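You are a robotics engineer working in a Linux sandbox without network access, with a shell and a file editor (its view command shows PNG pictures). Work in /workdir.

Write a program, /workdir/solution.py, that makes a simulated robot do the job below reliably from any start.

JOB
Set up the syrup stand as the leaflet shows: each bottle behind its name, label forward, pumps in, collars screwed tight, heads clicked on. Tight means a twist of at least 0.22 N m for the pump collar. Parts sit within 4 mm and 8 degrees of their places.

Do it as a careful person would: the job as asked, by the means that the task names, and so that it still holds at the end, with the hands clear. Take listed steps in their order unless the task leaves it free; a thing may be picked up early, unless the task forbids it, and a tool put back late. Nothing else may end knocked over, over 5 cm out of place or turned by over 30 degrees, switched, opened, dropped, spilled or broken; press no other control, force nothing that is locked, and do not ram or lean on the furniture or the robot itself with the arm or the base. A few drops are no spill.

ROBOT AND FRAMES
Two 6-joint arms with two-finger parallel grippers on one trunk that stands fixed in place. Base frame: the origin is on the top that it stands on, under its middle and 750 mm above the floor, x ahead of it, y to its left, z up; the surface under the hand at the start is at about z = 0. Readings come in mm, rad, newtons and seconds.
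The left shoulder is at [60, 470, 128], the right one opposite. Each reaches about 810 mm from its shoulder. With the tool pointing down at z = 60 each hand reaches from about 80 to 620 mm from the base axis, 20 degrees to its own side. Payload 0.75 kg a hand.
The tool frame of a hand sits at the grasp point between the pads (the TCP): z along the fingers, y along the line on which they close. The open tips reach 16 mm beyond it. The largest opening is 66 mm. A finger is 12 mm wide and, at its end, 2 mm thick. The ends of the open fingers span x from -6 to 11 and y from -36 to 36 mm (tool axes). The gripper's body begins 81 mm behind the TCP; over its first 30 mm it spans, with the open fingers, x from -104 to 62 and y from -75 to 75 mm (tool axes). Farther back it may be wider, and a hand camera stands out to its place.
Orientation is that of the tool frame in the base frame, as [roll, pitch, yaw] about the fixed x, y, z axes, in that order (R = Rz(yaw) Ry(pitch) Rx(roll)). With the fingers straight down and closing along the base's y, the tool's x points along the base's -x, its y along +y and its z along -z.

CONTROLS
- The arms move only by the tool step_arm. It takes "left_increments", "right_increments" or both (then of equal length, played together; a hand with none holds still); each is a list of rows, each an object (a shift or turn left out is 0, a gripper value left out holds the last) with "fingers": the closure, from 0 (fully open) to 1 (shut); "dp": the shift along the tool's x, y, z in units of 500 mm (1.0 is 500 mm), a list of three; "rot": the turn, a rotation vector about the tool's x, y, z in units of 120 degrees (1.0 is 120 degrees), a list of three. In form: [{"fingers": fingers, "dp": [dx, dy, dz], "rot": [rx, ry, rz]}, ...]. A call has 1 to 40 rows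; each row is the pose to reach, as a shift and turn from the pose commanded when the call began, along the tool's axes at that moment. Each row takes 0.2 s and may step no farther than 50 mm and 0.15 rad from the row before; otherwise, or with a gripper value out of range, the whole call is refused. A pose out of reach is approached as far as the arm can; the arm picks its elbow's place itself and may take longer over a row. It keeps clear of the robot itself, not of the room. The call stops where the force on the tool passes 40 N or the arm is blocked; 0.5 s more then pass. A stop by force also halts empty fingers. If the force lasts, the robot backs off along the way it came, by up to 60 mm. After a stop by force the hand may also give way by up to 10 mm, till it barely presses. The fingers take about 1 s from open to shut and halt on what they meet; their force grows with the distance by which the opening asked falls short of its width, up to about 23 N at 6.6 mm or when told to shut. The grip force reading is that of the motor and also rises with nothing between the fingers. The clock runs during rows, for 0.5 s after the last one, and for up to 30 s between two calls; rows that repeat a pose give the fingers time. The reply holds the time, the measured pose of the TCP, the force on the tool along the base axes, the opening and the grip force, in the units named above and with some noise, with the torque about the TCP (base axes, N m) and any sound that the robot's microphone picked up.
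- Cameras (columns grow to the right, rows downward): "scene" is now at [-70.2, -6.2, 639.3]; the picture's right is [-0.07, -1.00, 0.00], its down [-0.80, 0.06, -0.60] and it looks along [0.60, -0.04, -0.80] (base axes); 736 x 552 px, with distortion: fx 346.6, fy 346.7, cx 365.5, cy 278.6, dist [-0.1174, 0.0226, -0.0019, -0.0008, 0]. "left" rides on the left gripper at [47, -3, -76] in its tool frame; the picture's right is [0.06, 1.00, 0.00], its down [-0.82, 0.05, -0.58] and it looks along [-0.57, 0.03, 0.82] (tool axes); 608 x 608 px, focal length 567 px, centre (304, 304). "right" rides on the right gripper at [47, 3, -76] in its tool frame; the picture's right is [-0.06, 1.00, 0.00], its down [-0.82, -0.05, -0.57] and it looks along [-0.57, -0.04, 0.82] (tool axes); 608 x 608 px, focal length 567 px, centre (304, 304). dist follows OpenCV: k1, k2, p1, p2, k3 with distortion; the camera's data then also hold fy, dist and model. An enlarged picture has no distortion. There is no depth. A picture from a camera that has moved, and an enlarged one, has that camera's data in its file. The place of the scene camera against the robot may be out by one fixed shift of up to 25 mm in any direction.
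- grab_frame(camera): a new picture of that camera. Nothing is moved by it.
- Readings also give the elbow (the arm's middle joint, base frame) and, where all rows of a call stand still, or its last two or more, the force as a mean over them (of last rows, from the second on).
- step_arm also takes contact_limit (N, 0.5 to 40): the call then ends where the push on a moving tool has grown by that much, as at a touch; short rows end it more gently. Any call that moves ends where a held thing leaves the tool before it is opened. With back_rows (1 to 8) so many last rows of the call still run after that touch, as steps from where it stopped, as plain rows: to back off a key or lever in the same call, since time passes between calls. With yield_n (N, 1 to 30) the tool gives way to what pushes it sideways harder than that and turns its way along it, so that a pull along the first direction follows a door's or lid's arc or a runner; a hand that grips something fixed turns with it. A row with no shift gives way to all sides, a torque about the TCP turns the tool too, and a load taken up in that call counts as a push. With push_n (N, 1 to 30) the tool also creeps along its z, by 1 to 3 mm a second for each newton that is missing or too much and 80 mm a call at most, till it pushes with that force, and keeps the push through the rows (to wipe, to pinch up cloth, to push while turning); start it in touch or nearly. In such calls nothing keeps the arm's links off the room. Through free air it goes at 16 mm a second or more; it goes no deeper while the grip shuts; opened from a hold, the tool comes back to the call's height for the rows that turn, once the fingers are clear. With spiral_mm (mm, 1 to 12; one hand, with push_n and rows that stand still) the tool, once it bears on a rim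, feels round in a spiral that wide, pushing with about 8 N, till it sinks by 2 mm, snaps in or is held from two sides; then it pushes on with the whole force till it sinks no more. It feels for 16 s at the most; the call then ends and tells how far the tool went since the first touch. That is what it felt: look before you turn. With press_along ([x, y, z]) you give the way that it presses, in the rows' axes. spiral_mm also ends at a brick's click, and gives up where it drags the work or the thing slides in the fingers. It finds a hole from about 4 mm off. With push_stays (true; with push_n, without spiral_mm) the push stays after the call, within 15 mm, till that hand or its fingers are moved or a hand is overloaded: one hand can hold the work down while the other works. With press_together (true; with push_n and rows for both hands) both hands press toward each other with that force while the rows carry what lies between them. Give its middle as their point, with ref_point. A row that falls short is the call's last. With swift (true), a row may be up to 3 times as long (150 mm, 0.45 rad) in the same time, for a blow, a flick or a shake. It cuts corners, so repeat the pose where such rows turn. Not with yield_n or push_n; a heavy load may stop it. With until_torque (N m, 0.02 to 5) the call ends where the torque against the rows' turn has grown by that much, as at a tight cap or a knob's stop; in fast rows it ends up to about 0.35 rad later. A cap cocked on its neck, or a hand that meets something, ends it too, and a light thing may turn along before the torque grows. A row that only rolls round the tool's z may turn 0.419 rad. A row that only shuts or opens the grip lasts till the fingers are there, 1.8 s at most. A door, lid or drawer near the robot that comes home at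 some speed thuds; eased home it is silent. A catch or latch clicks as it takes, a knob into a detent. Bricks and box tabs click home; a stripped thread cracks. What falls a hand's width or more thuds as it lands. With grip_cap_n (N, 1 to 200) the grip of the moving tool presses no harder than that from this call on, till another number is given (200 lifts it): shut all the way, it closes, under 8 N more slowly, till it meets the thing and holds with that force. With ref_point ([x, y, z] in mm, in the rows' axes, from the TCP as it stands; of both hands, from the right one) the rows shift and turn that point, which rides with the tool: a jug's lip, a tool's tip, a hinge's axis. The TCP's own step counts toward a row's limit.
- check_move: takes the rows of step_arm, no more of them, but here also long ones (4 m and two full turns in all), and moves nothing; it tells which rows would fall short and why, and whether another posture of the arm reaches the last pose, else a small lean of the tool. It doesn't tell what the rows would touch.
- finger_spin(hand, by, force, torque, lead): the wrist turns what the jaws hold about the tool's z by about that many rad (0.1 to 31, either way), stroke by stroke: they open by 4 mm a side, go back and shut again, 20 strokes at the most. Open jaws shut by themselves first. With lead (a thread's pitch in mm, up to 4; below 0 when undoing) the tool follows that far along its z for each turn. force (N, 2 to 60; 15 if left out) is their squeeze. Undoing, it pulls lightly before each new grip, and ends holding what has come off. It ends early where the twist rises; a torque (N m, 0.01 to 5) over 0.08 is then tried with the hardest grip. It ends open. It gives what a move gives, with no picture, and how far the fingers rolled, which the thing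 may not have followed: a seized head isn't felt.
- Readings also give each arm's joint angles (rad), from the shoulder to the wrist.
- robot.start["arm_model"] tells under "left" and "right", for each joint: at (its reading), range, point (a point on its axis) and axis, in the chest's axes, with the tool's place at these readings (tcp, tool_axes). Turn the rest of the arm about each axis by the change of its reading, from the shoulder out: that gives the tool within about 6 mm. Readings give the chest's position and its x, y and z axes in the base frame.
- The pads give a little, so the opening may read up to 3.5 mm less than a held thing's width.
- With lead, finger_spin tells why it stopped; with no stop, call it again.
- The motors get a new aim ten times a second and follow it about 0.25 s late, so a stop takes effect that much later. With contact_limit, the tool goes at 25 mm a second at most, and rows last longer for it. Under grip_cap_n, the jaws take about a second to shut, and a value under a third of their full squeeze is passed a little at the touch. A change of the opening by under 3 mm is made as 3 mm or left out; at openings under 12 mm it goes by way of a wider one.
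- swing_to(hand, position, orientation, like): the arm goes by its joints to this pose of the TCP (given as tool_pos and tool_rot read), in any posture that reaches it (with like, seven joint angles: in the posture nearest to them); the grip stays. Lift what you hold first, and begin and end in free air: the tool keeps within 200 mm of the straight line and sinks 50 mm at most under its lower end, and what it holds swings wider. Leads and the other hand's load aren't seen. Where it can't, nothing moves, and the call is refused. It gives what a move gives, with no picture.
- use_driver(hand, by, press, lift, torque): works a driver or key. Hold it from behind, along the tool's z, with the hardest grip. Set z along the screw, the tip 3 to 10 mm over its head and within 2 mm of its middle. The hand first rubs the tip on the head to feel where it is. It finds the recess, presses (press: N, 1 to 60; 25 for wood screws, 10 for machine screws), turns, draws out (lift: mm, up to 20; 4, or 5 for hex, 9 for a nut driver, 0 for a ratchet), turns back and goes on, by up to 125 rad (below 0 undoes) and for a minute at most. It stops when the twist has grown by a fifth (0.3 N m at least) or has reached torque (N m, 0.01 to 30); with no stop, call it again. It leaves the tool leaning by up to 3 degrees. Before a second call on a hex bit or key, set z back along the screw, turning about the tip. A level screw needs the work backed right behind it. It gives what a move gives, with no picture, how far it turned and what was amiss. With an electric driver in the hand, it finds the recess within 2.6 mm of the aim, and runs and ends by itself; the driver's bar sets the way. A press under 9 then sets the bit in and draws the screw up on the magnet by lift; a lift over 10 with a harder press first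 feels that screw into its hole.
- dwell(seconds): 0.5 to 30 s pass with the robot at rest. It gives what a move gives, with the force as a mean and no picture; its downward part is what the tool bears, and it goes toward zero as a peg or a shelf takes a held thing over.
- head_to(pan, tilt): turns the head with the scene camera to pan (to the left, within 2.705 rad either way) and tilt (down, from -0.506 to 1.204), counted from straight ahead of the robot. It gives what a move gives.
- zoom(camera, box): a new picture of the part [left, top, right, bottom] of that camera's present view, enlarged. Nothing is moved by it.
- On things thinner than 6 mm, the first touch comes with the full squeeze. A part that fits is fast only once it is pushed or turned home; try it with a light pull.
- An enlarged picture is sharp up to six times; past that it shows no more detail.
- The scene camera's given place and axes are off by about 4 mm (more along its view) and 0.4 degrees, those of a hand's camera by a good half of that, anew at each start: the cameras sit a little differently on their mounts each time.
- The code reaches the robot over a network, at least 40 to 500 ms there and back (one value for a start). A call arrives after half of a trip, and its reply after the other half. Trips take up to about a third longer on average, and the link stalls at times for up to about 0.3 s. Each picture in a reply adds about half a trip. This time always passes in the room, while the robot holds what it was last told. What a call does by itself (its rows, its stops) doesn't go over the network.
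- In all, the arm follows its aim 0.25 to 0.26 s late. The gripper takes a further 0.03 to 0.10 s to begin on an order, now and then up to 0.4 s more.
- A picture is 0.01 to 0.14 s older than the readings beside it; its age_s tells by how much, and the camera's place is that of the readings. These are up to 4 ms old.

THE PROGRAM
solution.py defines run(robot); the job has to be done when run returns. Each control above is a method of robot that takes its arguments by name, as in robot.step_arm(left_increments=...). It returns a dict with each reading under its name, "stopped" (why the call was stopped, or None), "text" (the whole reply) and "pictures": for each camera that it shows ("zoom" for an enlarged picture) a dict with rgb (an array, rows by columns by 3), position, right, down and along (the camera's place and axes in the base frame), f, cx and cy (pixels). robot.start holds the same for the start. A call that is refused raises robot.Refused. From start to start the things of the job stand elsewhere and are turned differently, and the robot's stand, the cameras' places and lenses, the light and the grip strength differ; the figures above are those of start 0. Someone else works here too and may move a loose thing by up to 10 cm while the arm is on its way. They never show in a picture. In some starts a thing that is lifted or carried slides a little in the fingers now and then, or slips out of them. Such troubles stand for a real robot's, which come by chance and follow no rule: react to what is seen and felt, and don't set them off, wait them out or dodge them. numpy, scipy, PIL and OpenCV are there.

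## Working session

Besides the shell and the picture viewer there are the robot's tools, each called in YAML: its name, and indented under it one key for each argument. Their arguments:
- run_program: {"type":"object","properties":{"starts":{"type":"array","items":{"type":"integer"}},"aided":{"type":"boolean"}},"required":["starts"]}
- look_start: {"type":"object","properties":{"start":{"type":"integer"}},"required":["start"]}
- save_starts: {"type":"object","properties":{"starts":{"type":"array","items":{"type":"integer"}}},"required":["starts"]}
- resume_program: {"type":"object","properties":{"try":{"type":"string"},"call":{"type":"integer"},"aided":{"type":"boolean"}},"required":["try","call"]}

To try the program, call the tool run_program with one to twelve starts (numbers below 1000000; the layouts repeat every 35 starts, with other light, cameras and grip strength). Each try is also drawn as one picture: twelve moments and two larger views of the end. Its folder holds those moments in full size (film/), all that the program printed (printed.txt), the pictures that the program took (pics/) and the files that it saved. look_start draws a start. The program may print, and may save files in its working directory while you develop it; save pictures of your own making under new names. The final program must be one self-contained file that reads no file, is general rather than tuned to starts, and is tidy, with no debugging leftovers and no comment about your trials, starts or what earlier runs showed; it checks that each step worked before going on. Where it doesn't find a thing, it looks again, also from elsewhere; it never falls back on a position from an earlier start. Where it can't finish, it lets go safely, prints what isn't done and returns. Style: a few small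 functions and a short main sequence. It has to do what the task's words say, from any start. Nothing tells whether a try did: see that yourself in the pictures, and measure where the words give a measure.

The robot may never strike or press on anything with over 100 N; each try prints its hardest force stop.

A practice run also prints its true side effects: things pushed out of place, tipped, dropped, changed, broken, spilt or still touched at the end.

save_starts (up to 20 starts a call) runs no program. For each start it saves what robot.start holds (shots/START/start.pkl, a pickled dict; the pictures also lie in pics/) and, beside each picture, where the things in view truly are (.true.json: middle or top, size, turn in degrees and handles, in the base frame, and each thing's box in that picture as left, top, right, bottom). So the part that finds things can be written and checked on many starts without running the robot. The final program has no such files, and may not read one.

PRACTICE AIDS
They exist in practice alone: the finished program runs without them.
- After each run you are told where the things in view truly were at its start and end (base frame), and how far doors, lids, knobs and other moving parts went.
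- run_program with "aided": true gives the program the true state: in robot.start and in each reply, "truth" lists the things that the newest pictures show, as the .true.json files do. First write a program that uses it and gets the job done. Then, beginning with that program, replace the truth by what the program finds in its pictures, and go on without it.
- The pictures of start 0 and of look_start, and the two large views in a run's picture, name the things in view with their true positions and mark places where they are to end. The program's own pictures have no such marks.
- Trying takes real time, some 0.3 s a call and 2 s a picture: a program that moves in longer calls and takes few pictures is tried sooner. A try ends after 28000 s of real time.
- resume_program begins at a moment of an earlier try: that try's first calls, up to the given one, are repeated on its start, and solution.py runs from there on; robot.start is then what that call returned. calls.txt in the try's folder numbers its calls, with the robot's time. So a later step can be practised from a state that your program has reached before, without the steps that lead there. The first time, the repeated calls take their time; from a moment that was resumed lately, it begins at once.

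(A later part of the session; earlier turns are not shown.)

```bash
cd /workdir && cat src/f_job.py
```

```text
# ---------------------------------------------------------------- handling

def sight(cell, arm, thing, sigmas):
    """Correct a thing's pose by a look from the hand, if need be by a second one from farther off."""
    cocked = thing.kind is HEAD and thing.pose[2, 3] > 100 and (3, 3, 3, 10, 10, 6)
    pose, support = cell.relocate(arm.look(), thing, sigmas, cocked)
    if support < thing.kind.least:
        arm.move(arm.tool() @ upright(z=-20), 10)
        pose, support = cell.relocate(arm.look(), thing, sigmas, cocked)
    if support < thing.kind.least:
        cell.forget(thing)
        raise Trouble(f"a {thing.kind.name} is not where it should be")
    thing.pose = pose


def refit(cell, arm, view, near, far):
    """Correct how the hand holds its part."""
    pose, support = cell.relocate(view, arm.load, near, far, arm.tool())
    if support > 0.45:
        arm.load.pose, arm.held = pose, inv(arm.tool()) @ pose


def check_grip(arm):
    if not arm.holds(arm.load.kind):
        raise Trouble(f"a {arm.load.kind.name} has slipped from the fingers")


def gauge(cell, arm):
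    """Check that the hand still holds its part and measure how, since it may have slid; gives the picture."""
    check_grip(arm)
    view = arm.look()
    if arm.load.kind in (BOTTLE, FALLEN):  # its foot is out of the hand camera's sight
        refit(cell, arm, cell.close_up(arm.load), (1.5, 1.5, 1.5, 1, 1.5, 1.5), (3, 1.5, 4, 1, 6, 3))
        refit(cell, arm, view, (1.5, 1, 1.5, 0.3, 0.3, 1), (4, 1.5, 5, 0.3, 0.3, 2))
    else:
        refit(cell, arm, view, (1.5, 1, 1.5, 1, 1, 2), (4, 1.5, 5, 1.5 if arm.load.kind is PUMP else 4, 7, 5))
    return view


def close_in(cell, arm, thing, grasp):
    """From just above, bring the open fingers round a thing."""
    T, expected = thing.pose @ grasp, thing.pose
    arm.move(T @ upright(z=-27), 10)
    arm.creep(T, 10)
    if (inv(arm.tool()) @ T)[2, 3] > 6:
        raise Trouble(f"the fingers met something on their way to a {thing.kind.name}")
    sight(cell, arm, thing, (1.5, 1.5, 1, FIXED, FIXED, 2))
    arm.settle(frame(np.diff(apply(np.array([expected, thing.pose]), [[0, 0, thing.kind.grip]]), axis=0)[0, 0]) @ T)


def approach(cell, thing, goal):
    """Bring the hand that suits a part and its goal over the part; gives the arm and the grasp."""
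    for _ in range(3):
        cost, arm, come, hold = cell.plan(thing, thing.pose, goal)
        if cost > BLOCKED:
            break
        expected, lean = thing.pose, FIXED if thing.pose[2, 3] < 150 else 3
        arm.grip(thing.opening, grip_cap_n=200)
        thing.tried.append((arm, come))
        cell.travel(arm, thing.pose @ come @ upright(z=-HOVER))
        sight(cell, arm, thing, (4, 4, 2, lean, lean, 4))
        if abs(yaw_of(inv(expected) @ thing.pose)) < 12:
            return arm, come, hold
        thing.tried.pop()
    thing.hemmed = True
    raise Trouble(f"a {thing.kind.name} is out of reach")


def pick(cell, thing, goal):
    """Lift a part in a grasp that suits its goal; gives the arm."""
    arm, come, hold = approach(cell, thing, goal)
    close_in(cell, arm, thing, come)
    held, origin = inv(arm.tool()) @ thing.pose @ come @ inv(hold), thing.pose
    arm.grip(0)
    if not arm.holds(thing.kind):
        raise Trouble(f"the fingers missed a {thing.kind.name}")
    arm.load, arm.origin, arm.goal = thing, origin, goal
    arm.held = upright(y=-apply(held, [0, 0, thing.kind.grip])[1]) @ held
    arm.move(lifted(arm.tool(), thing.kind.stages[0]), 15)
    gauge(cell, arm)
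    arm.origin = upright(*origin[:3, 3], yaw_of(thing.pose))
    return arm


def take_aim(cell, arm, goal, base):
    """Carry the held part to near its goal and look at what it goes onto; gives the goal as it shows from there."""
    T = raised(goal, arm.load.kind.stages[0]) @ inv(arm.held)
    if base and arm.load.kind in (COLLAR, HEAD):  # the part would hide its base
        aside = arm.aimed(T, np.r_[goal[:2, 3], 165], 22)
        T = aside if cell.cost(arm, aside[None], arm.opening, loaded=True)[0] < 80 else T
    cell.travel(arm, T)
    if base and cell.track(cell.stand):
        raise Trouble("the stand has been shifted")
    view = gauge(cell, arm)
    pose, support = cell.locate(view, base, (1.5, 1.5, 1, FIXED, FIXED, 0.3)) if base else (None, 0)
    return frame((pose - base.pose)[:3, 3]) @ goal if support > 0.68 else goal


def lower(cell, arm, goal, force):
    """Lower the held part towards its goal till the hand bears `force`; gives by how much it has stayed short."""
    high, low = arm.load.kind.stages
    over = lambda height: raised(goal, height) @ inv(arm.held)
    arm.move(over(high), 15)
    arm.move(over(low), 10)
    gauge(cell, arm)
    arm.settle(over(low))
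    arm.creep(over(-4), np.clip(low / 10, 2.6, 10), force)
    gauge(cell, arm)
    return (arm.tool() - over(0))[2, 3]


def let_go(arm, kind):
    arm.grip(kind.opening, grip_cap_n=200)
    arm.move(arm.tool() @ upright(z=-HOVER), 15)


def place(cell, arm, goal, base=None):
    """Put the held part at `goal` and let go; `base` is the thing that it goes into or onto."""
    thing, kind = arm.load, arm.load.kind
    if len(kind.yaws) == 1:
        turns = np.array([upright(yaw=yaw) for yaw in YAWS])
        cost = cell.site_cost(arm, thing, goal, turns @ inv(arm.held))
        goal = goal @ turns[np.argmin(cost + 0.03 * np.abs(wrap(YAWS + yaw_of(goal) - yaw_of(thing.pose))))]
    for force in kind.pushes:
        aim = take_aim(cell, arm, goal, base)
        short = lower(cell, arm, aim, force)
        if short < (kind.slack if base else 12):
            thing.pose, thing.tried, thing.hemmed, arm.load = aim, [], False, None
            arm.grip(kind.width + 7)
            let_go(arm, kind)
            return
        arm.move(raised(arm.tool(), max(kind.stages[0] - short, 10)), 15)
    raise Trouble(f"a {kind.name} does not go home")


def ease(cell, thing, goal, direct):
    """Set a part down elsewhere first if that makes its way much easier than `direct`."""
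    if direct > 90:
        cost, site = cell.halfway(thing, goal)
        if cost + 50 < direct:
            place(cell, pick(cell, thing, site), site)


def put_on(cell, thing, slot):
    """Bring a part to its place in a slot and check that it sits there."""
    goal, base = cell.seat(slot, thing.kind.seat), (slot.parts or [cell.stand])[-1]
    if slot.parts:
        goal[:2, 3] = base.pose[:2, 3]
    if thing.kind is not PUMP:
        ease(cell, thing, goal, cell.plan(thing, thing.pose, goal)[0])
    arm = pick(cell, thing, goal)
    place(cell, arm, goal, base)
    sight(cell, arm, thing, (1.5, 1.5, thing.kind.slack / 3, 1.5, 1.5, 4))
    if thing.pose[2, 3] > goal[2, 3] + 6:
        raise Trouble(f"a {thing.kind.name} does not sit right")
    thing.pose = goal if base is cell.stand else upright(*thing.pose[:2, 3], goal[2, 3], yaw_of(thing.pose))
    slot.parts.append(thing)


def put_back(cell, arm):
    """Put the held part where it was taken from; if that fails, choose a free place for the next try."""
    try:
        place(cell, arm, arm.origin)
    except Trouble:
        if arm.load and arm.load.kind is not PUMP:
            cost = lambda site: cell.site_cost(arm, arm.load, site, inv(arm.held)[None])[0]
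            arm.origin = min(cell.free_sites(arm.load, arm.tool()), key=cost, default=arm.origin)
        raise


def recover(cell):
    """Put back what a hand still holds, and draw the hands clear."""
    for arm in cell.arms:
        if arm.load and not arm.holds(arm.load.kind):
            arm.load.pose = min(arm.origin, arm.goal, key=lambda site: apart(site, arm.tool()))
            arm.load = None
        if arm.load:
            put_back(cell, arm)
        elif arm.tool()[2, 3] < CRUISE:
            arm.grip(max(arm.opening + 12, 40) if arm.opening < 36 else arm.opening, grip_cap_n=200)
            arm.move(lifted(arm.tool()), 15)
            arm.move(at_least(arm.tool(), CRUISE), 15)


# ---------------------------------------------------------------- the steps of the leaflet

def turn_to_label(cell, bottle):
    """Look at a bottle's faces till it is clear which has the label; its x then points that way."""
    cell.read_faces(cell.close_up(bottle), bottle)
    for yaw in sorted(range(0, 360, 90), key=lambda yaw: -abs(wrap(yaw_of(bottle.pose) + yaw))):
        if not any(bottle.faces.values()) and len(bottle.faces) < 3 and yaw not in bottle.faces:
            if view := cell.observe(apply(bottle.pose, [0, 0, 70]), yaw_of(bottle.pose) + yaw + 180, 15):
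                cell.read_faces(view, bottle)
    yaw = max(range(0, 360, 90), key=lambda yaw: bottle.faces.get(yaw, 0.5))
    bottle.pose = bottle.pose @ upright(yaw=yaw)
    bottle.faces = {(face - yaw) % 360: score for face, score in bottle.faces.items()}


def make_room(cell, slot):
    """Move out the small parts that will be hemmed in once a bottle stands in this slot."""
    for thing in cell.loose(COLLAR) + cell.loose(HEAD):
        if apart(thing.pose, cell.seat(slot)) < 150:
            goal = cell.seat(cell.slots[1], thing.kind.seat)
            now = cell.plan(thing, thing.pose, goal)[0]
            cell.things.append(Thing(BOTTLE, cell.seat(slot)))
            later = cell.plan(thing, thing.pose, goal)[0]
            cell.things.pop()
            if later > now + 60:
                ease(cell, thing, goal, later)


def choose_bottle(cell, slot):
    """The bottle whose colour goes with a slot's name plate; a hidden plate gets the one that is left over."""
    bottles, slots = cell.seek(BOTTLE), [s for s in cell.slots if not s.parts]
    cell.park()
    view = cell.close_up(cell.stand)
    hues = np.array([cell.read_plate(view, s) for s in slots])
    if np.isnan(hues).sum() > 1 and np.isnan(hues[slots.index(slot)]):
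        raise Trouble("a name plate is hidden")
    misfits = np.nan_to_num(np.abs(wrap(hues[:, None] - [bottle.hue for bottle in bottles])), nan=25)
    for i, j in zip(*linear_sum_assignment(misfits)):
        if slots[i] is slot:
            return bottles[j]
    raise Trouble("a bottle is not to be found")


def stand_up(cell, bottle):
    """Make out which end of a fallen bottle has the neck, and stand it on a free place."""
    end_for_end, neck = upright(x=-34.5, yaw=180), np.zeros(2)
    for view in filter(None, (cell.close_up(bottle), cell.observe(apply(bottle.pose, [-17, 0, 56])))):
        pose, _ = cell.locate(view, bottle, (4, 4, 1.5, FIXED, FIXED, 3))
        neck += [view.evidence(FALLEN_NECK, T, 0.25) for T in (pose, pose @ end_for_end)]
    if neck[1] > neck[0]:
        bottle.pose = bottle.pose @ end_for_end
    sites = [site @ inv(TOPPLED) for site in cell.free_sites(bottle, bottle.pose)]
    if not sites:
        raise Trouble("there is no room to stand a bottle up")
    site = min(sites, key=lambda site: cell.plan(bottle, bottle.pose, site)[0])
    ease(cell, bottle, site, cell.plan(bottle, bottle.pose, site)[0])
    place(cell, pick(cell, bottle, site), site)
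    bottle.kind, bottle.pose = BOTTLE, site @ TOPPLED
    cell.survey()


def set_bottle(cell, slot):
    make_room(cell, slot)
    while (bottle := choose_bottle(cell, slot)).kind is FALLEN:
        stand_up(cell, bottle)
    turn_to_label(cell, bottle)
    put_on(cell, bottle, slot)
    cell.survey()
    bottle.faces = {}
    cell.read_faces(cell.close_up(bottle), bottle)
    if not bottle.faces.get(0, True):
        slot.parts.remove(bottle)
        raise Trouble("a label does not face forward")


def easiest(cell, kind, slot):
    """The loose part that lies on the slot already, or else the one that is easiest to bring there."""
    goal = cell.seat(slot, kind.seat)
    return min(cell.seek(kind), key=lambda t: (apart(t.pose, goal) > 30, cell.plan(t, t.pose, goal)[0]))


def set_pump(cell, slot):
    put_on(cell, easiest(cell, PUMP, slot), slot)


def set_collar(cell, slot):
    put_on(cell, easiest(cell, COLLAR, slot), slot)


def tighten(arm):
    """Turn on in small steps with the full grip; tells whether the twist rose well over what is asked."""
    arm.roll(0.06)
    friction = arm.twist
    arm.grip(0, grip_cap_n=200)
    for _ in range(16):
        arm.roll(0.05)
        if arm.twist - friction > 0.33:
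            return True
    return False


def come_over(cell, thing, grasp, height):
    """Bring the nearer hand over a part in the stand, facing away from its shoulder; gives the arm and the grasp."""
    arm = min(cell.arms, key=lambda arm: apart(thing.pose, arm.base(arm.error) @ frame(arm.shoulder)))
    grasp = upright(yaw=arm.bearing(thing.pose) - yaw_of(thing.pose)) @ grasp
    arm.grip(thing.kind.opening, grip_cap_n=200)
    cell.travel(arm, raised(thing.pose @ grasp, height))
    return arm, grasp


def screw(cell, slot):
    """Run a collar down stroke by stroke with a light grip, then tighten it."""
    collar, snug, straight = slot.parts[2], False, hand_pose([0, 0, COLLAR.grip + 8], 0)
    arm, grasp = come_over(cell, collar, straight, HOVER)
    sight(cell, arm, collar, (4, 4, 2, FIXED, FIXED, FIXED))
    close_in(cell, arm, collar, grasp)
    for _ in range(9):
        arm.roll((-1 if snug else -2.7) - arm.q[5])
        sight(cell, arm, collar, (1.5, 1.5, 2.5, FIXED, FIXED, FIXED))
        arm.settle(upright(*collar.pose[:3, 3], yaw_of(arm.tool() @ DOWN)) @ straight)
        if snug and tighten(arm):
            break
        arm.grip(0, grip_cap_n=10)
        snug = bool(arm.roll(2.7 - arm.q[5], push_n=3, until_torque=0.1)["stopped"])
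        arm.grip(COLLAR.opening)
    else:
        raise Trouble("a collar does not get tight")
    let_go(arm, COLLAR)
    sight(cell, arm, collar, (1.5, 1.5, 2.5, FIXED, FIXED, FIXED))
    if collar.pose[2, 3] - cell.seat(slot, TIGHT)[2, 3] > 3.5:
        raise Trouble("a collar is stuck before it is down")
    collar.pose[2, 3] = cell.seat(slot, TIGHT)[2, 3]


def set_head(cell, slot):
    put_on(cell, easiest(cell, HEAD, slot), slot)


def press(cell, arm, head, tips, home):
    """Press a head down with the flat ends of the fingers; tells whether it was heard to click, or is down."""
    T = upright(*head.pose[:2, 3], home[2, 3], yaw_of(head.pose)) @ tips
    arm.grip(15)
    arm.move(raised(T, 18), 10)
    arm.settle(raised(T, 18))
    snapped = arm.creep(raised(T, -19), 3.5, 27)
    down = (arm.tool() - T)[2, 3] < -0.5
    arm.move(raised(T, 27), 12)
    arm.grip(HEAD.opening)
    head.pose, _ = cell.locate(arm.look(), head, (2, 2, 4, 3, 3, 4))
    return snapped or (down and head.pose[2, 3] < home[2, 3] + 2.5)


def turn_head(cell, head, by):
    """Turn a head on its stem, with a light grip."""
    turned = head.pose @ upright(yaw=by)
    arm, come, _ = approach(cell, head, turned)
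    close_in(cell, arm, head, come)
    arm.grip(0, grip_cap_n=10)
    arm.move(head.pose @ upright(yaw=by) @ inv(head.pose) @ arm.tool(), 10)
    let_go(arm, HEAD)
    head.pose = turned


def click(cell, slot):
    """Click a head on, once it points forward."""
    head, home = slot.parts[3], cell.seat(slot, CLICKED)
    arm, tips = come_over(cell, head, hand_pose([0, 0, 38], 0), 22)
    sight(cell, arm, head, (2, 2, 2, 2, 2, 5))
    if lean_of(head.pose) > 11:
        slot.parts.remove(head)
        raise Trouble("a head is cocked on its stem")
    if abs(askew := yaw_of(inv(home) @ head.pose)) > 4:
        turn_head(cell, head, np.clip(-askew, -60, 60))
        raise Trouble("a head did not point forward")
    if not any(press(cell, arm, head, tips, home) for _ in range(3)):
        raise Trouble("a head does not click")


STEPS = {"bottle in": set_bottle, "pump in": set_pump, "collar on": set_collar, "collar tight": screw,
         "head on": set_head, "head clicked": click}
FIRST_STEP = 0, 1, 2, 4, 6  # the step that puts on the first, the second, ... part


def work(cell):
    """Do each step for all three slots; after a mishap, clear up, look round and try again."""
    failures, upset = Counter(), False
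    turn = lambda slot: (slot.done, failures[slot, slot.done], -slot.y if slot.done else slot.y)
    while (slot := min(cell.slots, key=turn)).done < len(STEPS):
        try:
            if upset:
                recover(cell)
                cell.survey()
            upset = False
            list(STEPS.values())[slot.done](cell, slot)
            slot.done += 1
        except (Trouble, cell.robot.Refused) as trouble:
            failures[slot, slot.done] += 1
            if failures[slot, slot.done] > 5:
                raise
            print(f"Trying again: {trouble}.")
            upset, slot.done = True, min(slot.done, FIRST_STEP[len(slot.parts)])


def run(robot):
    cell = Cell(robot)
    try:
        cell.park()
        cell.find_furniture()
        cell.find_parts()
        for arm in cell.arms:
            cell.calibrate(arm)
        cell.survey()
        work(cell)
    except Exception as trouble:
        print(f"Stopped: {trouble}. Not done:", [list(STEPS)[slot.done:] for slot in cell.slots])
        for _ in range(3):
            with suppress(Trouble, robot.Refused):
                recover(cell)
    with suppress(Trouble, robot.Refused):
        cell.park()
```

```bash
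cd /workdir && cat src/e_cell.py
```

```text
# ---------------------------------------------------------------- knowing where things are

FIXED = 0.01  # the spread of what is not to be fitted


class Eyes:
    """What is on the table, in a frame whose heights count from the stand's foot."""

    def __init__(self, robot):
        self.robot, self.arms = robot, [Arm(robot, "left"), Arm(robot, "right")]
        self.things, self.mistaken, self.slots = [], [], [Slot(y) for y in (-85, 0, 85)]
        self.sunk, self.scene, self.stand, self.rack = 0, None, None, None

    def others(self, *skip):
        """Shapes and poses of everything known but `skip`, the robot's own feet included."""
        feet = [(ARM_BASE.shape, arm.base(arm.error) @ upright(*arm.shoulder[:2])) for arm in self.arms]
        return feet + [(MAST.shape, upright())] + [(t.kind.shape, t.pose) for t in self.things if t not in skip]

    def placed(self):
        return [part for slot in self.slots for part in slot.parts]

    def loose(self, kind):
        return [t for t in self.things if t.kind in (kind, kind.fallen) and t not in self.placed()]

    def missing(self, kind):
        return 3 - sum(t.kind in (kind, kind.fallen) for t in self.things)

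    def forget(self, thing):
        """Give up a part that is not where it was thought to be, if it is one that can stray."""
        if thing.kind is HEAD or (thing.kind is not PUMP and thing not in self.placed()):
            for things in (self.things, *(slot.parts for slot in self.slots)):
                things[:] = [t for t in things if t is not thing]
            self.mistaken.append(thing)

    def seat(self, slot, height=0):
        """A pose over a pocket's floor, with x towards the name plate."""
        return self.stand.pose @ upright(0, slot.y, 10 + height, 180)

    def zoom(self, corners):
        """An enlarged scene picture that takes in the given points."""
        uv = self.scene.pixels(apply(inv(self.scene.pose), corners))
        limits = np.r_[uv.min(0).clip(0), np.minimum(uv.max(0), self.scene.rgb.shape[1::-1])]
        view = View(self.robot.zoom(camera="scene", box=[int(x) for x in limits])["pictures"]["zoom"])
        view.pose, view.fingers = raised(view.pose, -self.sunk), self.arms[0].fingers() + self.arms[1].fingers()
        return view

    def overview(self):
        return self.zoom(box(0, 650, -520, 400, 0, 270))

    def close_up(self, thing):
        points = thing.kind.shape.sparse
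        return self.zoom(apply(thing.pose, box(*np.c_[points.min(0) - 22, points.max(0) + 22].ravel())))

    def locate(self, view, thing, sigmas, axes=None):
        """The pose near the thing's own that matches the view best, and its support; a spout is sought all round.

        The sigmas are of shifts and of turns about its grip, along its own axes or the given ones."""
        view.blockers, kind = self.others(thing), thing.kind
        spread = spread_of(sigmas[:5], sigmas[5] if len(kind.yaws) > 1 else FIXED)

        def match(pose):
            pivot = frame(apply(pose, [0, 0, kind.grip]), (pose if axes is None else axes)[:3, :3])
            moved = lambda x: pivot @ nudge(x) @ inv(pivot) @ pose
            x, _, support = fit(kind.shape, view, lambda x: inv(view.pose) @ moved(x), np.zeros(6), spread)
            return moved(x), support

        pose, support = match(thing.pose)
        turn = best_turn(kind.shape, view, pose) if kind is HEAD else 0
        return match(pose @ upright(yaw=turn)) if turn else (pose, support)

    def relocate(self, view, thing, near, far, axes=None):
        """As `locate`, with the near sigmas unless the far ones, if any, give a clearly better match."""
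        little = self.locate(view, thing, near, axes)
        more = self.locate(view, thing, far, axes) if far else little
        return more if more[1] > little[1] + 0.05 else little

    def in_sight(self, view, thing, points):
        view.blockers = self.others(thing)
        return view.shows(apply(inv(view.pose) @ thing.pose, points)).mean() > 0.7

    def gaps(self, points, *skip):
        """How far each point is from the nearest thing."""
        return np.min([shape.distance(T, points) for shape, T in self.others(*skip)], 0)

    def find(self, kind, views, count):
        """Add the best matches for things of a kind that stand on the table, `count` at the most."""
        found, top = [], [0, 0, 0.75 * kind.shape.sparse[:, 2].max()]
        for view in views:
            view.blockers, spots = self.others(), grid(*[(*side, kind.step) for side in kind.area], (1,))
            spots = spots[view.shows(apply(inv(view.pose), spots + top))]
            rows = scan(kind.shape, view, spots[self.gaps(spots + top) > kind.width / 3], kind.yaws, kind.step)
            for score, *spot, yaw in rows[np.argsort(-rows[:, 0])][:400]:
                if score < kind.sure - 0.1:
                    break
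                view.blockers, thing = self.others(), Thing(kind, upright(*spot, yaw))
                if all(apart(t.pose, thing.pose) > 25 + kind.width for t in found) \
                        and all(apart(t.pose, thing.pose) > 12 for t in self.mistaken if t.kind is kind) \
                        and view.shows(apply(inv(view.pose), [np.add(spot, top)]))[0]:
                    thing.pose, support = self.locate(view, thing, (kind.step, kind.step, 1.5, FIXED, FIXED, 4))
                    thing.quality = (score + support) / 2 * self.plausible(view, thing)
                    found.append(thing)
                    if thing.quality > kind.sure:
                        self.things.append(thing)
        best = sorted((t for t in found if t in self.things), key=lambda t: -t.quality)[:count]
        self.things = [t for t in self.things if t not in found] + best
        return best

    def find_missing(self, kind, views):
        for sought in (kind, kind.fallen):
            if sought and self.missing(kind):
                self.find(sought, views, self.missing(kind))

    def plausible(self, view, thing):
        """Note a bottle's hue. A fallen one has to lie free and be vivid but not like wood; a collar is golden."""
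        if thing.kind is BOTTLE:
            thing.hue = view.tint(thing.pose, box(-20, 20, -20, 20, 101, 101) + box(-23, 23, -18, 18, 99, 99), 0.5)[0]
        if thing.kind is FALLEN:
            top = apply(thing.pose, grid((-60, 30, 6), (-18, 19, 6), (48, 49)))
            shown = top[view.shows(apply(inv(view.pose), top))]
            thing.hue, saturation = view.tint(frame(), shown, 0.33) if len(shown) > 30 else (0, 0)
            return saturation > 0.5 and not 12 < thing.hue < 33 and self.gaps(top - (0, 0, 24)).min() > 0
        if thing.kind is COLLAR:
            hue, saturation = view.tint(thing.pose, lathe((11, 18), (14, 16), n=12))
            return 28 < hue < 85 and saturation > 0.22
        return True

    def read_plate(self, view, slot):
        """The hue of a slot's name plate; not a number if that is hidden."""
        patch = grid((-42, -41), (slot.y + 23, slot.y + 30), (14, 24))
        return view.tint(self.stand.pose, patch)[0] if self.in_sight(view, self.stand, patch) else np.nan

    def read_faces(self, view, bottle):
        """Note for each face that shows whether it has the label's rows: band, pale strip, name, pale field."""
        pose, support = self.locate(view, bottle, (3, 3, 1.5, FIXED, FIXED, 3))
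        for yaw in range(0, 360, 90):
            eye = apply(inv(pose @ upright(yaw=yaw)), view.pose[:3, 3]) - (25, 0, 60)
            points = apply(upright(yaw=yaw), [(25, y, z + dz) for z in (82, 77, 70, 52) for dz in range(-4, 5)
                                              for y in range(-14, 15)])
            if support > BOTTLE.least and eye[0] > 0.2 * norm(eye) and self.in_sight(view, bottle, points):
                colours = view.colours(pose, points).reshape(4, 9, -1, 3).mean(2)
                band, strip, name, paper = np.log(colours.min(2) + 0.04)
                pale = np.minimum(strip, paper)
                bottle.faces[yaw] = np.minimum(pale - name, (pale - band) / 3).max() > 0.1

    def find_stand(self, view):
        """Find the stand and count the heights from its foot; tells whether it is there."""
        if not self.find(STAND, [view], 1):
            return False
        self.stand = self.things[-1]
        self.stand.pose, _ = self.locate(self.close_up(self.stand), self.stand, (5, 5, 12, FIXED, FIXED, 1))
        self.sunk = self.stand.pose[2, 3]
        for posed in (self.stand, self.scene, view):
            posed.pose = raised(posed.pose, -self.sunk)
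        return True

    def find_furniture(self):
        """Find the stand, the leaflet and the rack with its pumps, if need be with the head turned otherwise."""
        for pan, tilt in ((0, 1.05), (-0.25, 0.95), (0.1, 1.2)):
            self.robot.head_to(pan=pan, tilt=tilt)
            self.scene = View(self.robot.grab_frame(camera="scene")["pictures"]["scene"])
            self.things, self.sunk = [], 0
            if self.find_stand(whole := self.overview()):
                self.find(LEAFLET, [whole], 1)
                if self.find(RACK, [whole], 1):
                    self.rack = self.things[-1]
                    self.things += [Thing(PUMP, self.rack.pose @ upright(0, y, 124)) for y in (-55, 0, 55)]
                    return
        raise Trouble("the stand and the rack are not both to be seen")

    def track(self, carrier):
        """Follow the stand or the rack, with what it carries, if it has been shifted; tells whether it has."""
        load = self.placed() if carrier is self.stand else [t for t in self.loose(PUMP) if t.pose[2, 3] < 130]
        pose, support = self.locate(self.close_up(carrier), carrier, (4, 4, FIXED, FIXED, FIXED, 1.5))
        if support < 0.55:
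            known, self.things = self.things, [t for t in self.things if t not in (carrier, *load)]
            found = self.find(carrier.kind, [self.overview()], 1)
            self.things, pose = known, (*found, carrier)[0].pose
        shift = pose @ inv(carrier.pose)
        if max(apart(shift @ end, end) for end in (carrier.pose @ upright(y=y) for y in (-85, 85))) < 2:
            return False
        for thing in (carrier, *load):
            thing.pose = shift @ thing.pose
        return True

    def find_parts(self):
        """Forget the loose parts that have gone from their places and look for all that are missing."""
        views = [self.zoom(box(*TABLE[0], *side, 0, 140)) for side in ((-70, TABLE[1][1]), (TABLE[1][0], -40))]
        for kind in (BOTTLE, COLLAR, HEAD):
            for thing in self.loose(kind):
                supports = [self.locate(view, thing, (2, 2, 2, FIXED, FIXED, 2))[1] for view in views
                            if thing.pose[2, 3] < 20 and self.in_sight(view, thing, thing.kind.shape.sparse)]
                if max(supports, default=1) < 0.62:
                    self.things.remove(thing)
        for kind in (BOTTLE, COLLAR, HEAD):
            self.find_missing(kind, views)


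# ---------------------------------------------------------------- planning moves

CRUISE, HOVER, BLOCKED = 215, 45, 1e4  # the hand's least height under way; its distance for a last look; a cost
YAWS = np.arange(-180, 180, 10)


@cache
def grasps(kind, opening):
    """Tool poses in a part's frame, by tilt and yaw: as the fingers come, as they hold, and a penalty.

    Fingers that come at a head askew push its spout aside as they shut. Slanting ones can take it even with the
    spout across their way: they go in deeper and turn it with a tip."""
    tilts = np.arange(-60, 61, 15) if kind is FALLEN else [0, 10, -10, 20, -20, 30, -30, 45, 55]
    tilt, yaw = np.meshgrid(tilts, [0, 180] if kind is FALLEN else YAWS, indexing="ij")
    skew = np.where(np.abs(yaw) < 115, yaw, wrap(yaw + 180)) * (kind is HEAD)
    across, backwards = np.abs(skew) > 60, np.abs(yaw) > 115
    tool = lambda turn, lean, deep: (upright(yaw=turn) @ hand_pose([12 * deep, 0, kind.grip], 0, lean)
                                     @ upright(z=-8 - abs(lean) / 15))
    come, hold = (np.vectorize(tool, signature="(),(),()->(4,4)")(turn, tilt, across)
                  for turn in (yaw, yaw - skew + skew.clip(-40, 40)))
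    overhang = 11 + 0.3 * np.where(backwards, tilt, -tilt)  # of a finger, on the spout's side
    on_spout = opening / 2 * np.cos(np.radians(skew)) - 3.1 < overhang * np.abs(np.sin(np.radians(skew)))
    barred = np.where(across, tilt < 45, on_spout)
    return come, hold, 0.8 * np.abs(tilt) + np.maximum(np.abs(skew) - 25, 0) + BLOCKED * barred


class Cell(Eyes):
    """The two arms among the things."""

    def cost(self, arm, poses, opening, skip=(), loaded=False, margin=22, least_gap=-2, least_room=0.04):
        """A penalty for each tool pose that lies flat or nears a thing, the table or the end of the arm's reach."""
        balls = hand_balls(opening)
        if loaded:
            balls = np.vstack([balls, np.pad(apply(arm.held, arm.load.kind.shape.sparse), ((0, 0), (0, 1)))])
        P = apply(poses, balls[:, :3])
        gaps = np.minimum(self.gaps(P, arm.load, *skip), np.where(balls[:, 3] > 15, P[..., 2], np.inf))
        gap = (gaps - balls[:, 3]).min(1)
        room = arm.room(poses)
        return (np.maximum(margin - gap, 0) ** 3 / 80 + np.square(np.maximum(0.35 - room, 0)) * 500
                + BLOCKED * ((gap < least_gap) | (room < least_room) | (poses[:, 2, 2] > -0.35)))

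    def site_cost(self, arm, thing, site, G, taking=False):
        """The penalty for leaving or taking a part at `site` with each of the grasps G."""
        T = (site @ G).reshape(-1, 4, 4)
        own = [t for t in self.things if t.kind.grip and apart(t.pose, site) < 15]
        back, up = T @ upright(z=-HOVER), lifted if taking else raised
        poses = (T, (T + back) / 2, back, up(T, 30), up(T, thing.kind.stages[0]),
                 *[at_least(lifted(back), z) for z in (120, 165, CRUISE)])
        opening, least_gap = (thing.opening, -7) if taking and thing.hemmed else (thing.kind.opening, -2)
        return np.max([self.cost(arm, P, opening, own, least_gap=least_gap) for P in poses], 0).reshape(G.shape[:-2])

    def plan(self, thing, start, goal):
        """Cost, arm and grasp (as the fingers come, as they hold) for one hand to bring a part from start to goal."""
        options, (come, hold, penalty) = [], grasps(thing.kind, thing.opening)
        if thing.kind is HEAD and goal[2, 3] > 0:  # it is held and seen best from above
            penalty = penalty + np.square(lean_of(hold)) / 4
        for arm in self.arms:
            if max(apart(site, frame(arm.shoulder)) for site in (start, goal)) < 750:
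                leave = self.site_cost(arm, thing, goal, hold)
                if len(thing.kind.yaws) == 1:
                    leave = leave.min(1, keepdims=True)
                else:  # a long roll of the wrist is awkward, the more so with the hand tilted
                    rolls = [arm.joints((site @ hold).reshape(-1, 4, 4))[:, 5] for site in (start, goal)]
                    leave += np.square(np.subtract(*rolls)).reshape(leave.shape) * (0.5 + lean_of(hold) / 15)
                total = self.site_cost(arm, thing, start, come, taking=True) + leave + penalty
                for other, grasp in thing.tried:
                    total += 120 * (other is arm) * np.exp(-np.square(come - grasp)[..., :3, :3].sum((2, 3)) / 0.4)
                best = np.unravel_index(total.argmin(), total.shape)
                options.append((total[best], arm, come[best], hold[best]))
        return min(options, key=lambda option: option[0], default=(2 * BLOCKED, None, None, None))

    def free_sites(self, thing, *near):
        """Some poses in which a part could stand free on the table, near the given ones."""
        free, spots = grid((130, 431, 20), (-340, 161, 20), (10, 11)), []
        free = free[self.gaps(np.array([free, free + (0, 0, 100)]), thing).min(0) > 55]
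        for spot in sorted(free, key=lambda p: max(norm(p - site[:3, 3]) for site in near)):
            if len(spots) < 6 and all(norm(spot - other) > 50 for other in spots):
                spots.append(spot)
        yaws = range(0, 360, 30 if thing.kind is FALLEN else 90)[:len(thing.kind.yaws)]
        sites = [upright(x, y, 0, yaw) for x, y, _ in spots for yaw in yaws]
        return [site for site in sites if self.gaps(apply(site, thing.kind.shape.sparse), thing).min() > 8]

    def halfway(self, thing, goal):
        """Cost and pose of the best free place on the table for taking a part anew."""
        sites = self.free_sites(thing, thing.pose, goal)
        costs = [self.plan(thing, thing.pose, site)[0] + self.plan(thing, site, goal)[0] for site in sites]
        return (min(costs), sites[np.argmin(costs)]) if sites else (BLOCKED, None)

    def route(self, arm, T):
        """The best path to T: up, across and down; if need be by way of one more point, and turning only there."""
        start, best = arm.tool(), (BLOCKED, None)
        floor = max(start[2, 3], T[2, 3]) if arm.load else CRUISE
        shifts = sorted(grid((-180, 181, 45), (-180, 181, 45)), key=norm)
        ends = lifted(np.array([start, T]))
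        direct = arm.line(ends)
        for on_the_spot, shift, z in product((0, 1), shifts, floor + np.array([0, 15, 45, 90, 150])):
            detour = (norm(shift) + z - floor) / 3 + 40 * on_the_spot
            if detour < best[0]:
                via = upright(*shift) @ direct[len(direct) // 2]
                turning = [frame(via[:3, 3], end[:3, :3]) for end in ends]
                vias = turning if on_the_spot else [via] if shift.any() else []
                path = arm.line([start, ends[0], *at_least(np.array([ends[0], *vias, ends[1]]), z), ends[1], T])
                low = path[:, 2, 3] < z - 0.1
                cost = self.cost(arm, path, arm.opening, loaded=bool(arm.load),
                                 least_gap=np.where(low, -6, 7), least_room=-0.11)
                total = np.where(low.cumprod(), np.minimum(cost, 200), cost).sum() + detour
                best = min(best, (total, path), key=lambda option: option[0])
        if best[1] is None:
            raise Trouble(f"there is no free way for the {arm.name} hand")
        return best[1]

    def park(self, *arms):
        for arm in arms or self.arms:
            T = hand_pose([320, np.sign(arm.shoulder[1]) * 480, 280], 0)
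            if apart(arm.tool(), T) > 30 or arm.tool()[2, 3] < 250:
                arm.follow(self.route(arm, T))

    def travel(self, arm, T):
        self.park(*[other for other in self.arms if other is not arm])
        if arm.follow(self.route(arm, T))["stopped"] or norm((arm.tool() - T)[:3, 3]) > 20:
            raise Trouble(f"the {arm.name} hand was stopped on its way")
        arm.friction = np.clip(arm.bears, arm.friction, 9)

    def observe(self, point, yaw=None, tilt=0, arms=None):
        """Look at a point with a hand's camera, as nearly towards `yaw` as can be; None if no arm gets there."""
        options, turns = [], grid((-90, 91, 15), (-30, 46, 15))
        for arm in arms or self.arms:
            ahead = arm.bearing(frame(point)) if yaw is None else yaw
            poses = arm.aimed(np.array([hand_pose([0, 0, CRUISE], ahead + turn, lean) for turn, lean in turns]), point)
            cost = self.cost(arm, poses, 66, margin=30) + 0.5 * np.abs(turns - (0, tilt)).sum(1)
            if yaw is None:
                rays = point + np.linspace(0, 0.6, 20)[:, None, None] * ((poses @ arm.mount)[:, :3, 3] - point)
                cost += 200 * (self.gaps(rays).min(0) < 5)
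            options.append((cost.min(), arm, poses[cost.argmin()]))
        cost, arm, T = min(options, key=lambda option: option[0])
        if cost < BLOCKED:
            self.travel(arm, T)
            return arm.look()

    def calibrate(self, arm):
        """Learn how far the arm's readings are off from views of the stand, the best match first."""
        def match(view, q):
            view.blockers = self.others(self.stand)
            return fit(STAND.shape, view, lambda error: inv(arm.camera(q, error)) @ self.stand.pose,
                       arm.error, arm.spread + spread_of([0.03] * 6, [0] * 12))

        side, views = np.sign(arm.shoulder[1]), []
        for turn, tilt, along in ((0, 0, 40), (65, 0, 0), (20, 15, 60), (-45, 30, 40), (-25, -15, 0), (-110, 0, 60)):
            point = apply(self.stand.pose, [0, side * along, 20])
            if view := self.observe(point, arm.bearing(self.stand.pose) + side * turn, tilt, [arm]):
                views.append((view, arm.q))
        for used in range(max(len(views), 3)):
            matches = [match(*view) for view in views]
            supports = [support for _, _, support in matches]
            if max(supports, default=0) > 0.6:
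                arm.error, arm.spread, _ = matches[np.argmax(supports)]
                del views[np.argmax(supports)]
            elif used < 3:
                raise Trouble(f"the {arm.name} hand's camera does not make out the stand")

    def survey(self):
        self.park()
        self.track(self.stand)
        if self.loose(PUMP):
            self.track(self.rack)
        self.find_parts()

    def comb(self, kind):
        """Look for missing parts with the hands' cameras, first where the scene camera does not see."""
        spots = grid(*[(*side, 20) for side in kind.area], (10, 11))
        spots, self.scene.blockers = spots[self.gaps(spots) > 15], self.others()
        worth = np.where(self.scene.shows(apply(inv(self.scene.pose), spots)), 1.0, 10)
        worth /= 200 + norm(spots - (self.stand if kind is BOTTLE else self.rack).pose[:3, 3], axis=1)
        near = norm(spots[:, None] - spots, axis=2) < 60
        while self.missing(kind) and worth.any():
            best = np.argmax((near @ worth) * (worth > 0))
            worth[near[best]] = 0
            if view := self.observe(spots[best]):
                self.find_missing(kind, [view])
                worth[view.shows(apply(inv(view.pose), spots[:, None] + box(-15, 15, -15, 15, 0, 0))).all(1)] = 0

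    def seek(self, kind):
        """The loose parts of a kind."""
        if self.missing(kind) and kind is not PUMP:
            self.comb(kind)
        if not self.loose(kind):
            self.things += [t for t in self.mistaken if t.kind is kind and t.pose[2, 3] > 100]  # may be on its stem yet
            self.mistaken = []
            raise Trouble(f"no {kind.name} is to be found")
        return self.loose(kind)
```

```bash
cd /workdir && cat src/a_geom.py src/b_shapes.py
```

```text
"""Set up the syrup stand: bottles behind their names, pumps in, collars screwed tight, heads clicked on.

Things are found by laying the outlines of their shapes on the edges in the pictures. Each arm's readings are
corrected from views of the stand; every part is then lined up by eye and put home by feel.
"""
from collections import Counter
from contextlib import suppress
from dataclasses import dataclass, field
from functools import cache
from itertools import product

import cv2
import numpy as np
from numpy.linalg import inv, norm
from scipy.optimize import linear_sum_assignment
from scipy.spatial import ConvexHull
from scipy.spatial.transform import Rotation


class Trouble(Exception):
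    """A step did not work out."""


# ---------------------------------------------------------------- frames (mm, degrees)

def frame(p=(0, 0, 0), R=np.eye(3)):
    T = np.zeros(np.broadcast_shapes(np.shape(p)[:-1], R.shape[:-2]) + (4, 4))
    T[..., :3, :3], T[..., :3, 3], T[..., 3, 3] = R, p, 1
    return T


def nudge(x):
    """Frame from a shift and a rotation vector."""
    return frame(x[:3], cv2.Rodrigues(np.radians(x[3:6]))[0])


def upright(x=0, y=0, z=0, yaw=0):
    return nudge([x, y, z, 0, 0, yaw])


def raised(T, dz):
    return upright(z=dz) @ T


def lifted(T, dz=0):
    """Tool poses, raised by dz; those that slant in low, as under the rack, are drawn back along the fingers."""
    z, steep = T[..., 2:3, 3], -T[..., 2:3, 2]
    back = T[..., :3, 2] * (z - 90) / np.maximum(steep, 0.3)
    return frame(np.where((steep < 0.75) & (z < 90), back, [0, 0, dz])) @ T


def at_least(T, z):
    """The poses, raised to height z where they are lower."""
    return frame(np.maximum(T[..., :3, 3], [-np.inf, -np.inf, z]), T[..., :3, :3])


def apart(A, B):
    """Distance between two poses, seen from above."""
    return norm((A - B)[..., :2, 3], axis=-1)


def grid(*ranges):
    return np.array(list(product(*[np.arange(*r) for r in ranges])), float)


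def apply(T, P):
    return (np.asarray(P) @ T[..., :3, :3].swapaxes(-1, -2)) + (T[:3, 3] if T.ndim == 2 else T[:, None, :3, 3])


def rotvec(T):
    return Rotation.from_matrix(T[..., :3, :3]).as_rotvec()


def yaw_of(T):
    return np.degrees(np.arctan2(T[1, 0], T[0, 0]))


def lean_of(T):
    return np.degrees(np.arccos(np.abs(T[..., 2, 2]).clip(0, 1)))


def wrap(angle):
    return (angle + 180) % 360 - 180


def spread_of(*sigmas):
    return np.diag(np.square(np.hstack(sigmas).astype(float)))


DOWN = nudge([0, 0, 0, 0, 180, 0])


def hand_pose(p, yaw, tilt=0):
    """Tool pose whose camera looks towards `yaw`, with the fingers tilted that way by `tilt`."""
    return upright(*p, yaw) @ nudge([0, 0, 0, 0, -tilt, 0]) @ DOWN


# ---------------------------------------------------------------- shapes

def box(x0, x1, y0, y1, z0, z1):
    return [(x, y, z) for x in (x0, x1) for y in (y0, y1) for z in (z0, z1)]


def lathe(*profile, n=36):
    a = np.arange(n) * 2 * np.pi / n
    return np.vstack([np.c_[r * np.cos(a), r * np.sin(a), np.full(n, z)] for r, z in profile])


class Shape:
    """A union of convex pieces, with sample points along their edges.

    `lines` are seen but hide nothing; `blanks` are solid but show no edges."""

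    def __init__(self, *pieces, lines=(), blanks=(), step=3.0):
        self.planes = [np.unique(ConvexHull(pts).equations.round(4), axis=0) for pts in (*pieces, *blanks)]
        self.bounds = [p[np.unique((grid(*[(-1, 2)] * 3) @ p[:, :3].T).argmax(1))] for p in self.planes]
        rows = []
        for pts in map(np.array, (*pieces, *lines)):
            hull = ConvexHull(pts)
            for i, others in enumerate(hull.neighbors):
                for j in others[others > i]:
                    n1, n2 = hull.equations[[i, j], :3]
                    if n1 @ n2 < 0.99999:
                        a, b = pts[np.intersect1d(hull.simplices[i], hull.simplices[j])]
                        size = norm(b - a)
                        n = max(1, round(size / step))
                        rows += [np.r_[a + (b - a) * (k + 0.5) / n, (b - a) / size, n1, n2, size / n / step]
                                 for k in range(n)]
        self.points, self.along, self.n1, self.n2, weight = np.split(np.array(rows), [3, 6, 9, 12], axis=1)
        self.weight = weight[:, 0]
        self.crease = (self.n1 * self.n2).sum(1) < 0.94
        self.sparse = self.points[np.unique(self.points // 14, axis=0, return_index=True)[1]]
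        corners = np.vstack([*pieces, *blanks])
        self.middle = (corners.min(0) + corners.max(0)) / 2
        self.radius = norm(corners - self.middle, axis=1).max()

    def hides(self, P, eye):
        """Which of the points are hidden from `eye` by this shape."""
        near = norm(np.cross(P - eye, self.middle - eye), axis=1) < self.radius * norm(P - eye, axis=1)
        hidden, P = np.zeros(len(P), bool), P[near]
        for planes in self.planes:
            start, rate = P @ planes[:, :3].T + planes[:, 3] + 0.15, (eye - P) @ planes[:, :3].T
            t = -start / np.where(np.abs(rate) < 1e-9, 1e-9, rate)
            enter, leave = np.where(rate <= -1e-9, t, 0).max(1), np.where(rate > -1e-9, t, 1).min(1)
            hidden[near] |= np.maximum(enter, 0) < np.minimum(leave, 1)
        return hidden

    def outline(self, eye):
        """Indices of the edge points that show from `eye`."""
        front1, front2 = (((eye - self.points) * n).sum(1) > 0 for n in (self.n1, self.n2))
        i = np.flatnonzero((front1 != front2) | (front1 & self.crease))
        return i[~self.hides(self.points[i], eye)]

    def distance(self, T, P, far=70):
        """Lower bound of the distance from each point to the shape, when that stands at T."""
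        d, offset = np.full(P.shape[:-1], float(far)), P - apply(T, self.middle)
        near = np.einsum("...i,...i", offset, offset) < (self.radius + far) ** 2
        Q = apply(inv(T), P[near]).T
        d[near] = np.min([(planes[:, :3] @ Q + planes[:, 3:]).max(0) for planes in self.bounds], 0)
        return d


def bar(x0, x1, y0, y1):
    return box(x0, x1, y0, y1, 10, 31) + box(x0 + 2, x1 - 2, y0 + 2, y1 - 2, 31, 34)


def ring(r, z):
    return lathe((r, z), (0, z - 0.05))


def pipe(a, b):
    turn = Rotation.align_vectors([np.subtract(b, a)], [[0, 0, 1]])[0].as_matrix()
    return apply(frame(a, turn), lathe((3.1, 0), (3.1, norm(np.subtract(b, a))), n=20))


def rounded(corners, r):
    ball = lathe(*[(r * np.cos(a), r * np.sin(a)) for a in np.linspace(-1.5, 1.5, 11)], n=20)
    return np.vstack([ball + corner for corner in corners])


def bottle(T=np.eye(4)):
    body, neck, *lines = (apply(T, points) for points in (
        rounded(box(-19.8, 19.8, -19.8, 19.8, 5, 100.5), 4.5), lathe((13.4, 105), (13.4, 132.6), n=12),
        ring(13.4, 132.8), ring(9.3, 132.8), ring(20.7, 105.5),
        box(-24.4, 24.4, -24.4, 24.4, 100, 100) + [(0, 0, 99.9)]))
    return Shape(body, blanks=[neck], lines=lines)


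def finger(side):
    return [(x * wide, side * y, z) for z, wide, ys in ((18, 7.5, (0, 2)), (-4, 14, (0, 9)), (-56, 29, (6, 31)))
            for x in (-1, 1) for y in ys]


def hand_balls(opening):
    """The hand as balls (x, y, z, radius) in the tool's frame."""
    taper = (13, 4, 2, 3), (2, 6, 4.5, 4.5), (-14, 9, 8.5, 7), (-34, 12, 13.5, 9.5), (-58, 14, 19, 13)
    fingers = [(x * wide, y * (opening / 2 + out), z, r) for x in (-1, 1) for y in (-1, 1) for z, wide, out, r in taper]
    rail = [(x, y, -88, 20) for x in (-12, 12) for y in (-58, -20, 20, 58)]
    camera = [(x, y, z, 19) for x, z in ((-78, -119), (-96, -111)) for y in (-10, 10)]
    body = [(48, 0, -84, 18), (-50, 0, -120, 25), (0, 0, -135, 40), (0, 0, -185, 40)]
    between = [(0, 0, z, 10) for z in (-25, -45)]
    return np.array(fingers + between + rail + camera + body)


# ---------------------------------------------------------------- the things of the job

TABLE = (20, 520), (-500, 370)    # where things are looked for
NEAR_RACK = (20, 520), (-500, 220)
TOPPLED = nudge([-70, 0, 24.4, 0, 90, 0])  # how a fallen bottle lies over the spot under its grip


@dataclass(eq=False)
class Kind:
    name: str
    shape: Shape
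    yaws: range = range(1)  # the turns about the upright that look different
    step: float = 3         # how finely pictures are searched for it
    sure: float = 0.62      # the least match that counts as found
    least: float = 0.45     # the least match that bears this out from close by
    area: tuple = TABLE
    grip: float = 0         # the height at which it is gripped
    width: float = 0        # the opening that is read there
    opening: float = 0      # the opening with which the fingers go round it
    seat: float = 0         # its height over the pocket's floor when it has been put on
    stages: tuple = ()      # the two heights over that at which it is lined up by eye
    slack: float = 12       # how far short of its seat it may stop and yet slide home when let go
    pushes: tuple = (3, 5, 8)  # how hard it is pushed towards its seat, try by try
    fallen: "Kind" = None   # the same part, lying on its side


@dataclass(eq=False)
class Thing:
    kind: Kind
    pose: np.ndarray
    quality: float = 1      # how well it matched the picture it was found in
    hue: float = 0
    faces: dict = field(default_factory=dict)  # of a bottle: whether each face seen has the label
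    tried: list = field(default_factory=list)  # the arms and grasps with which moving it has failed
    hemmed: bool = False    # whether the hand has to squeeze in to take it

    @property
    def opening(self):
        return self.kind.width + 10 if self.hemmed else self.kind.opening


@dataclass(eq=False)
class Slot:
    y: float
    parts: list = field(default_factory=list)
    done: int = 0


STAND = Kind("stand", Shape(bar(26, 42, -128, 128), bar(-42, -26, -128, 128), *[
    bar(-26, 26, a, b) for a, b in ((-128, -111), (-59, -26), (26, 59), (111, 128))], step=4), range(-21, 22, 3), 6)
RACK = Kind("rack", Shape(box(-20, 20, -85, 85, 110, 124), box(-20, 20, -85, -75, 0, 110),
                          box(-20, 20, 75, 85, 0, 110), step=5), range(-20, 21, 5), 6)
LEAFLET = Kind("leaflet", Shape(box(-96, 96, -210, 210, 0, 0) + box(38, 38, -210, 210, 265, 265), step=12),
               range(-20, 21, 4), 10, area=((400, 700), (-330, 330)))
FALLEN = Kind("fallen bottle", bottle(TOPPLED), range(0, 360, 10), 4, sure=0.65,
              grip=24.4, width=49, opening=66, stages=(45, 40))
BOTTLE = Kind("bottle", bottle(), range(0, 90, 10), 4, sure=0.69,
              grip=121, width=26, opening=48, stages=(45, 40), fallen=FALLEN)
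PUMP = Kind("pump", Shape(lathe((13, 0), (13, 2)), lathe((6.5, 2), (6.5, 22), (5.5, 24)),
                          lathe((4, 24), (4, 33), (3, 34)), lathe((8, 0), (8, -30), (4, -40)),
                          lathe((3, -40), (3, -115), (1.5, -118)), step=2),
            grip=16, width=12, opening=34, seat=132, stages=(140, 136))
COLLAR = Kind("collar", Shape(lathe((17, 0), (17, 15), (12.5, 17.6), (7.2, 19)), step=2),
              sure=0.73, least=0.58, area=NEAR_RACK,
              grip=12, width=33, opening=52, seat=128, stages=(72, 32), slack=20)
HEAD = Kind("head", Shape(lathe((11.4, 0), (11.4, 11.5)), lathe((11.4, 11.5), (13, 18.8), (12.1, 20)),
                          pipe((10, 0, 14.7), (39.3, 0, 15.5)), pipe((38.3, 0, 15.8), (44, 0, 8.7)), step=2),
            range(0, 360, 10), sure=0.73, least=0.58, area=NEAR_RACK,
            grip=12.5, width=23, opening=56, seat=161, stages=(40, 13), slack=2.8, pushes=(3, 4))
ARM_BASE = Kind("arm base", Shape(apply(upright(yaw=22.5), lathe((110, 0), (110, 10), n=8)),
                                  lathe((104, 0), (104, 130), n=12), step=20))
MAST = Kind("mast", Shape(lathe((55, 0), (55, 15), n=12),
                          box(-25, 25, -25, 25, 0, 0) + box(-100, -45, -25, 25, 400, 400), step=20))
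FALLEN_NECK = Shape(apply(TOPPLED, lathe((13.6, 112), (13.6, 132.6))), lines=[apply(TOPPLED, ring(9.3, 132.8))],
                    blanks=[apply(TOPPLED, box(-24.4, 24.4, -24.4, 24.4, 1, 104.5))], step=2)
FINGERS = {side: Shape(finger(side)) for side in (-1, 1)}

TIGHT, CLICKED = 121.5, 156  # heights over the pocket's floor of a screwed-down collar and a clicked-on head
```

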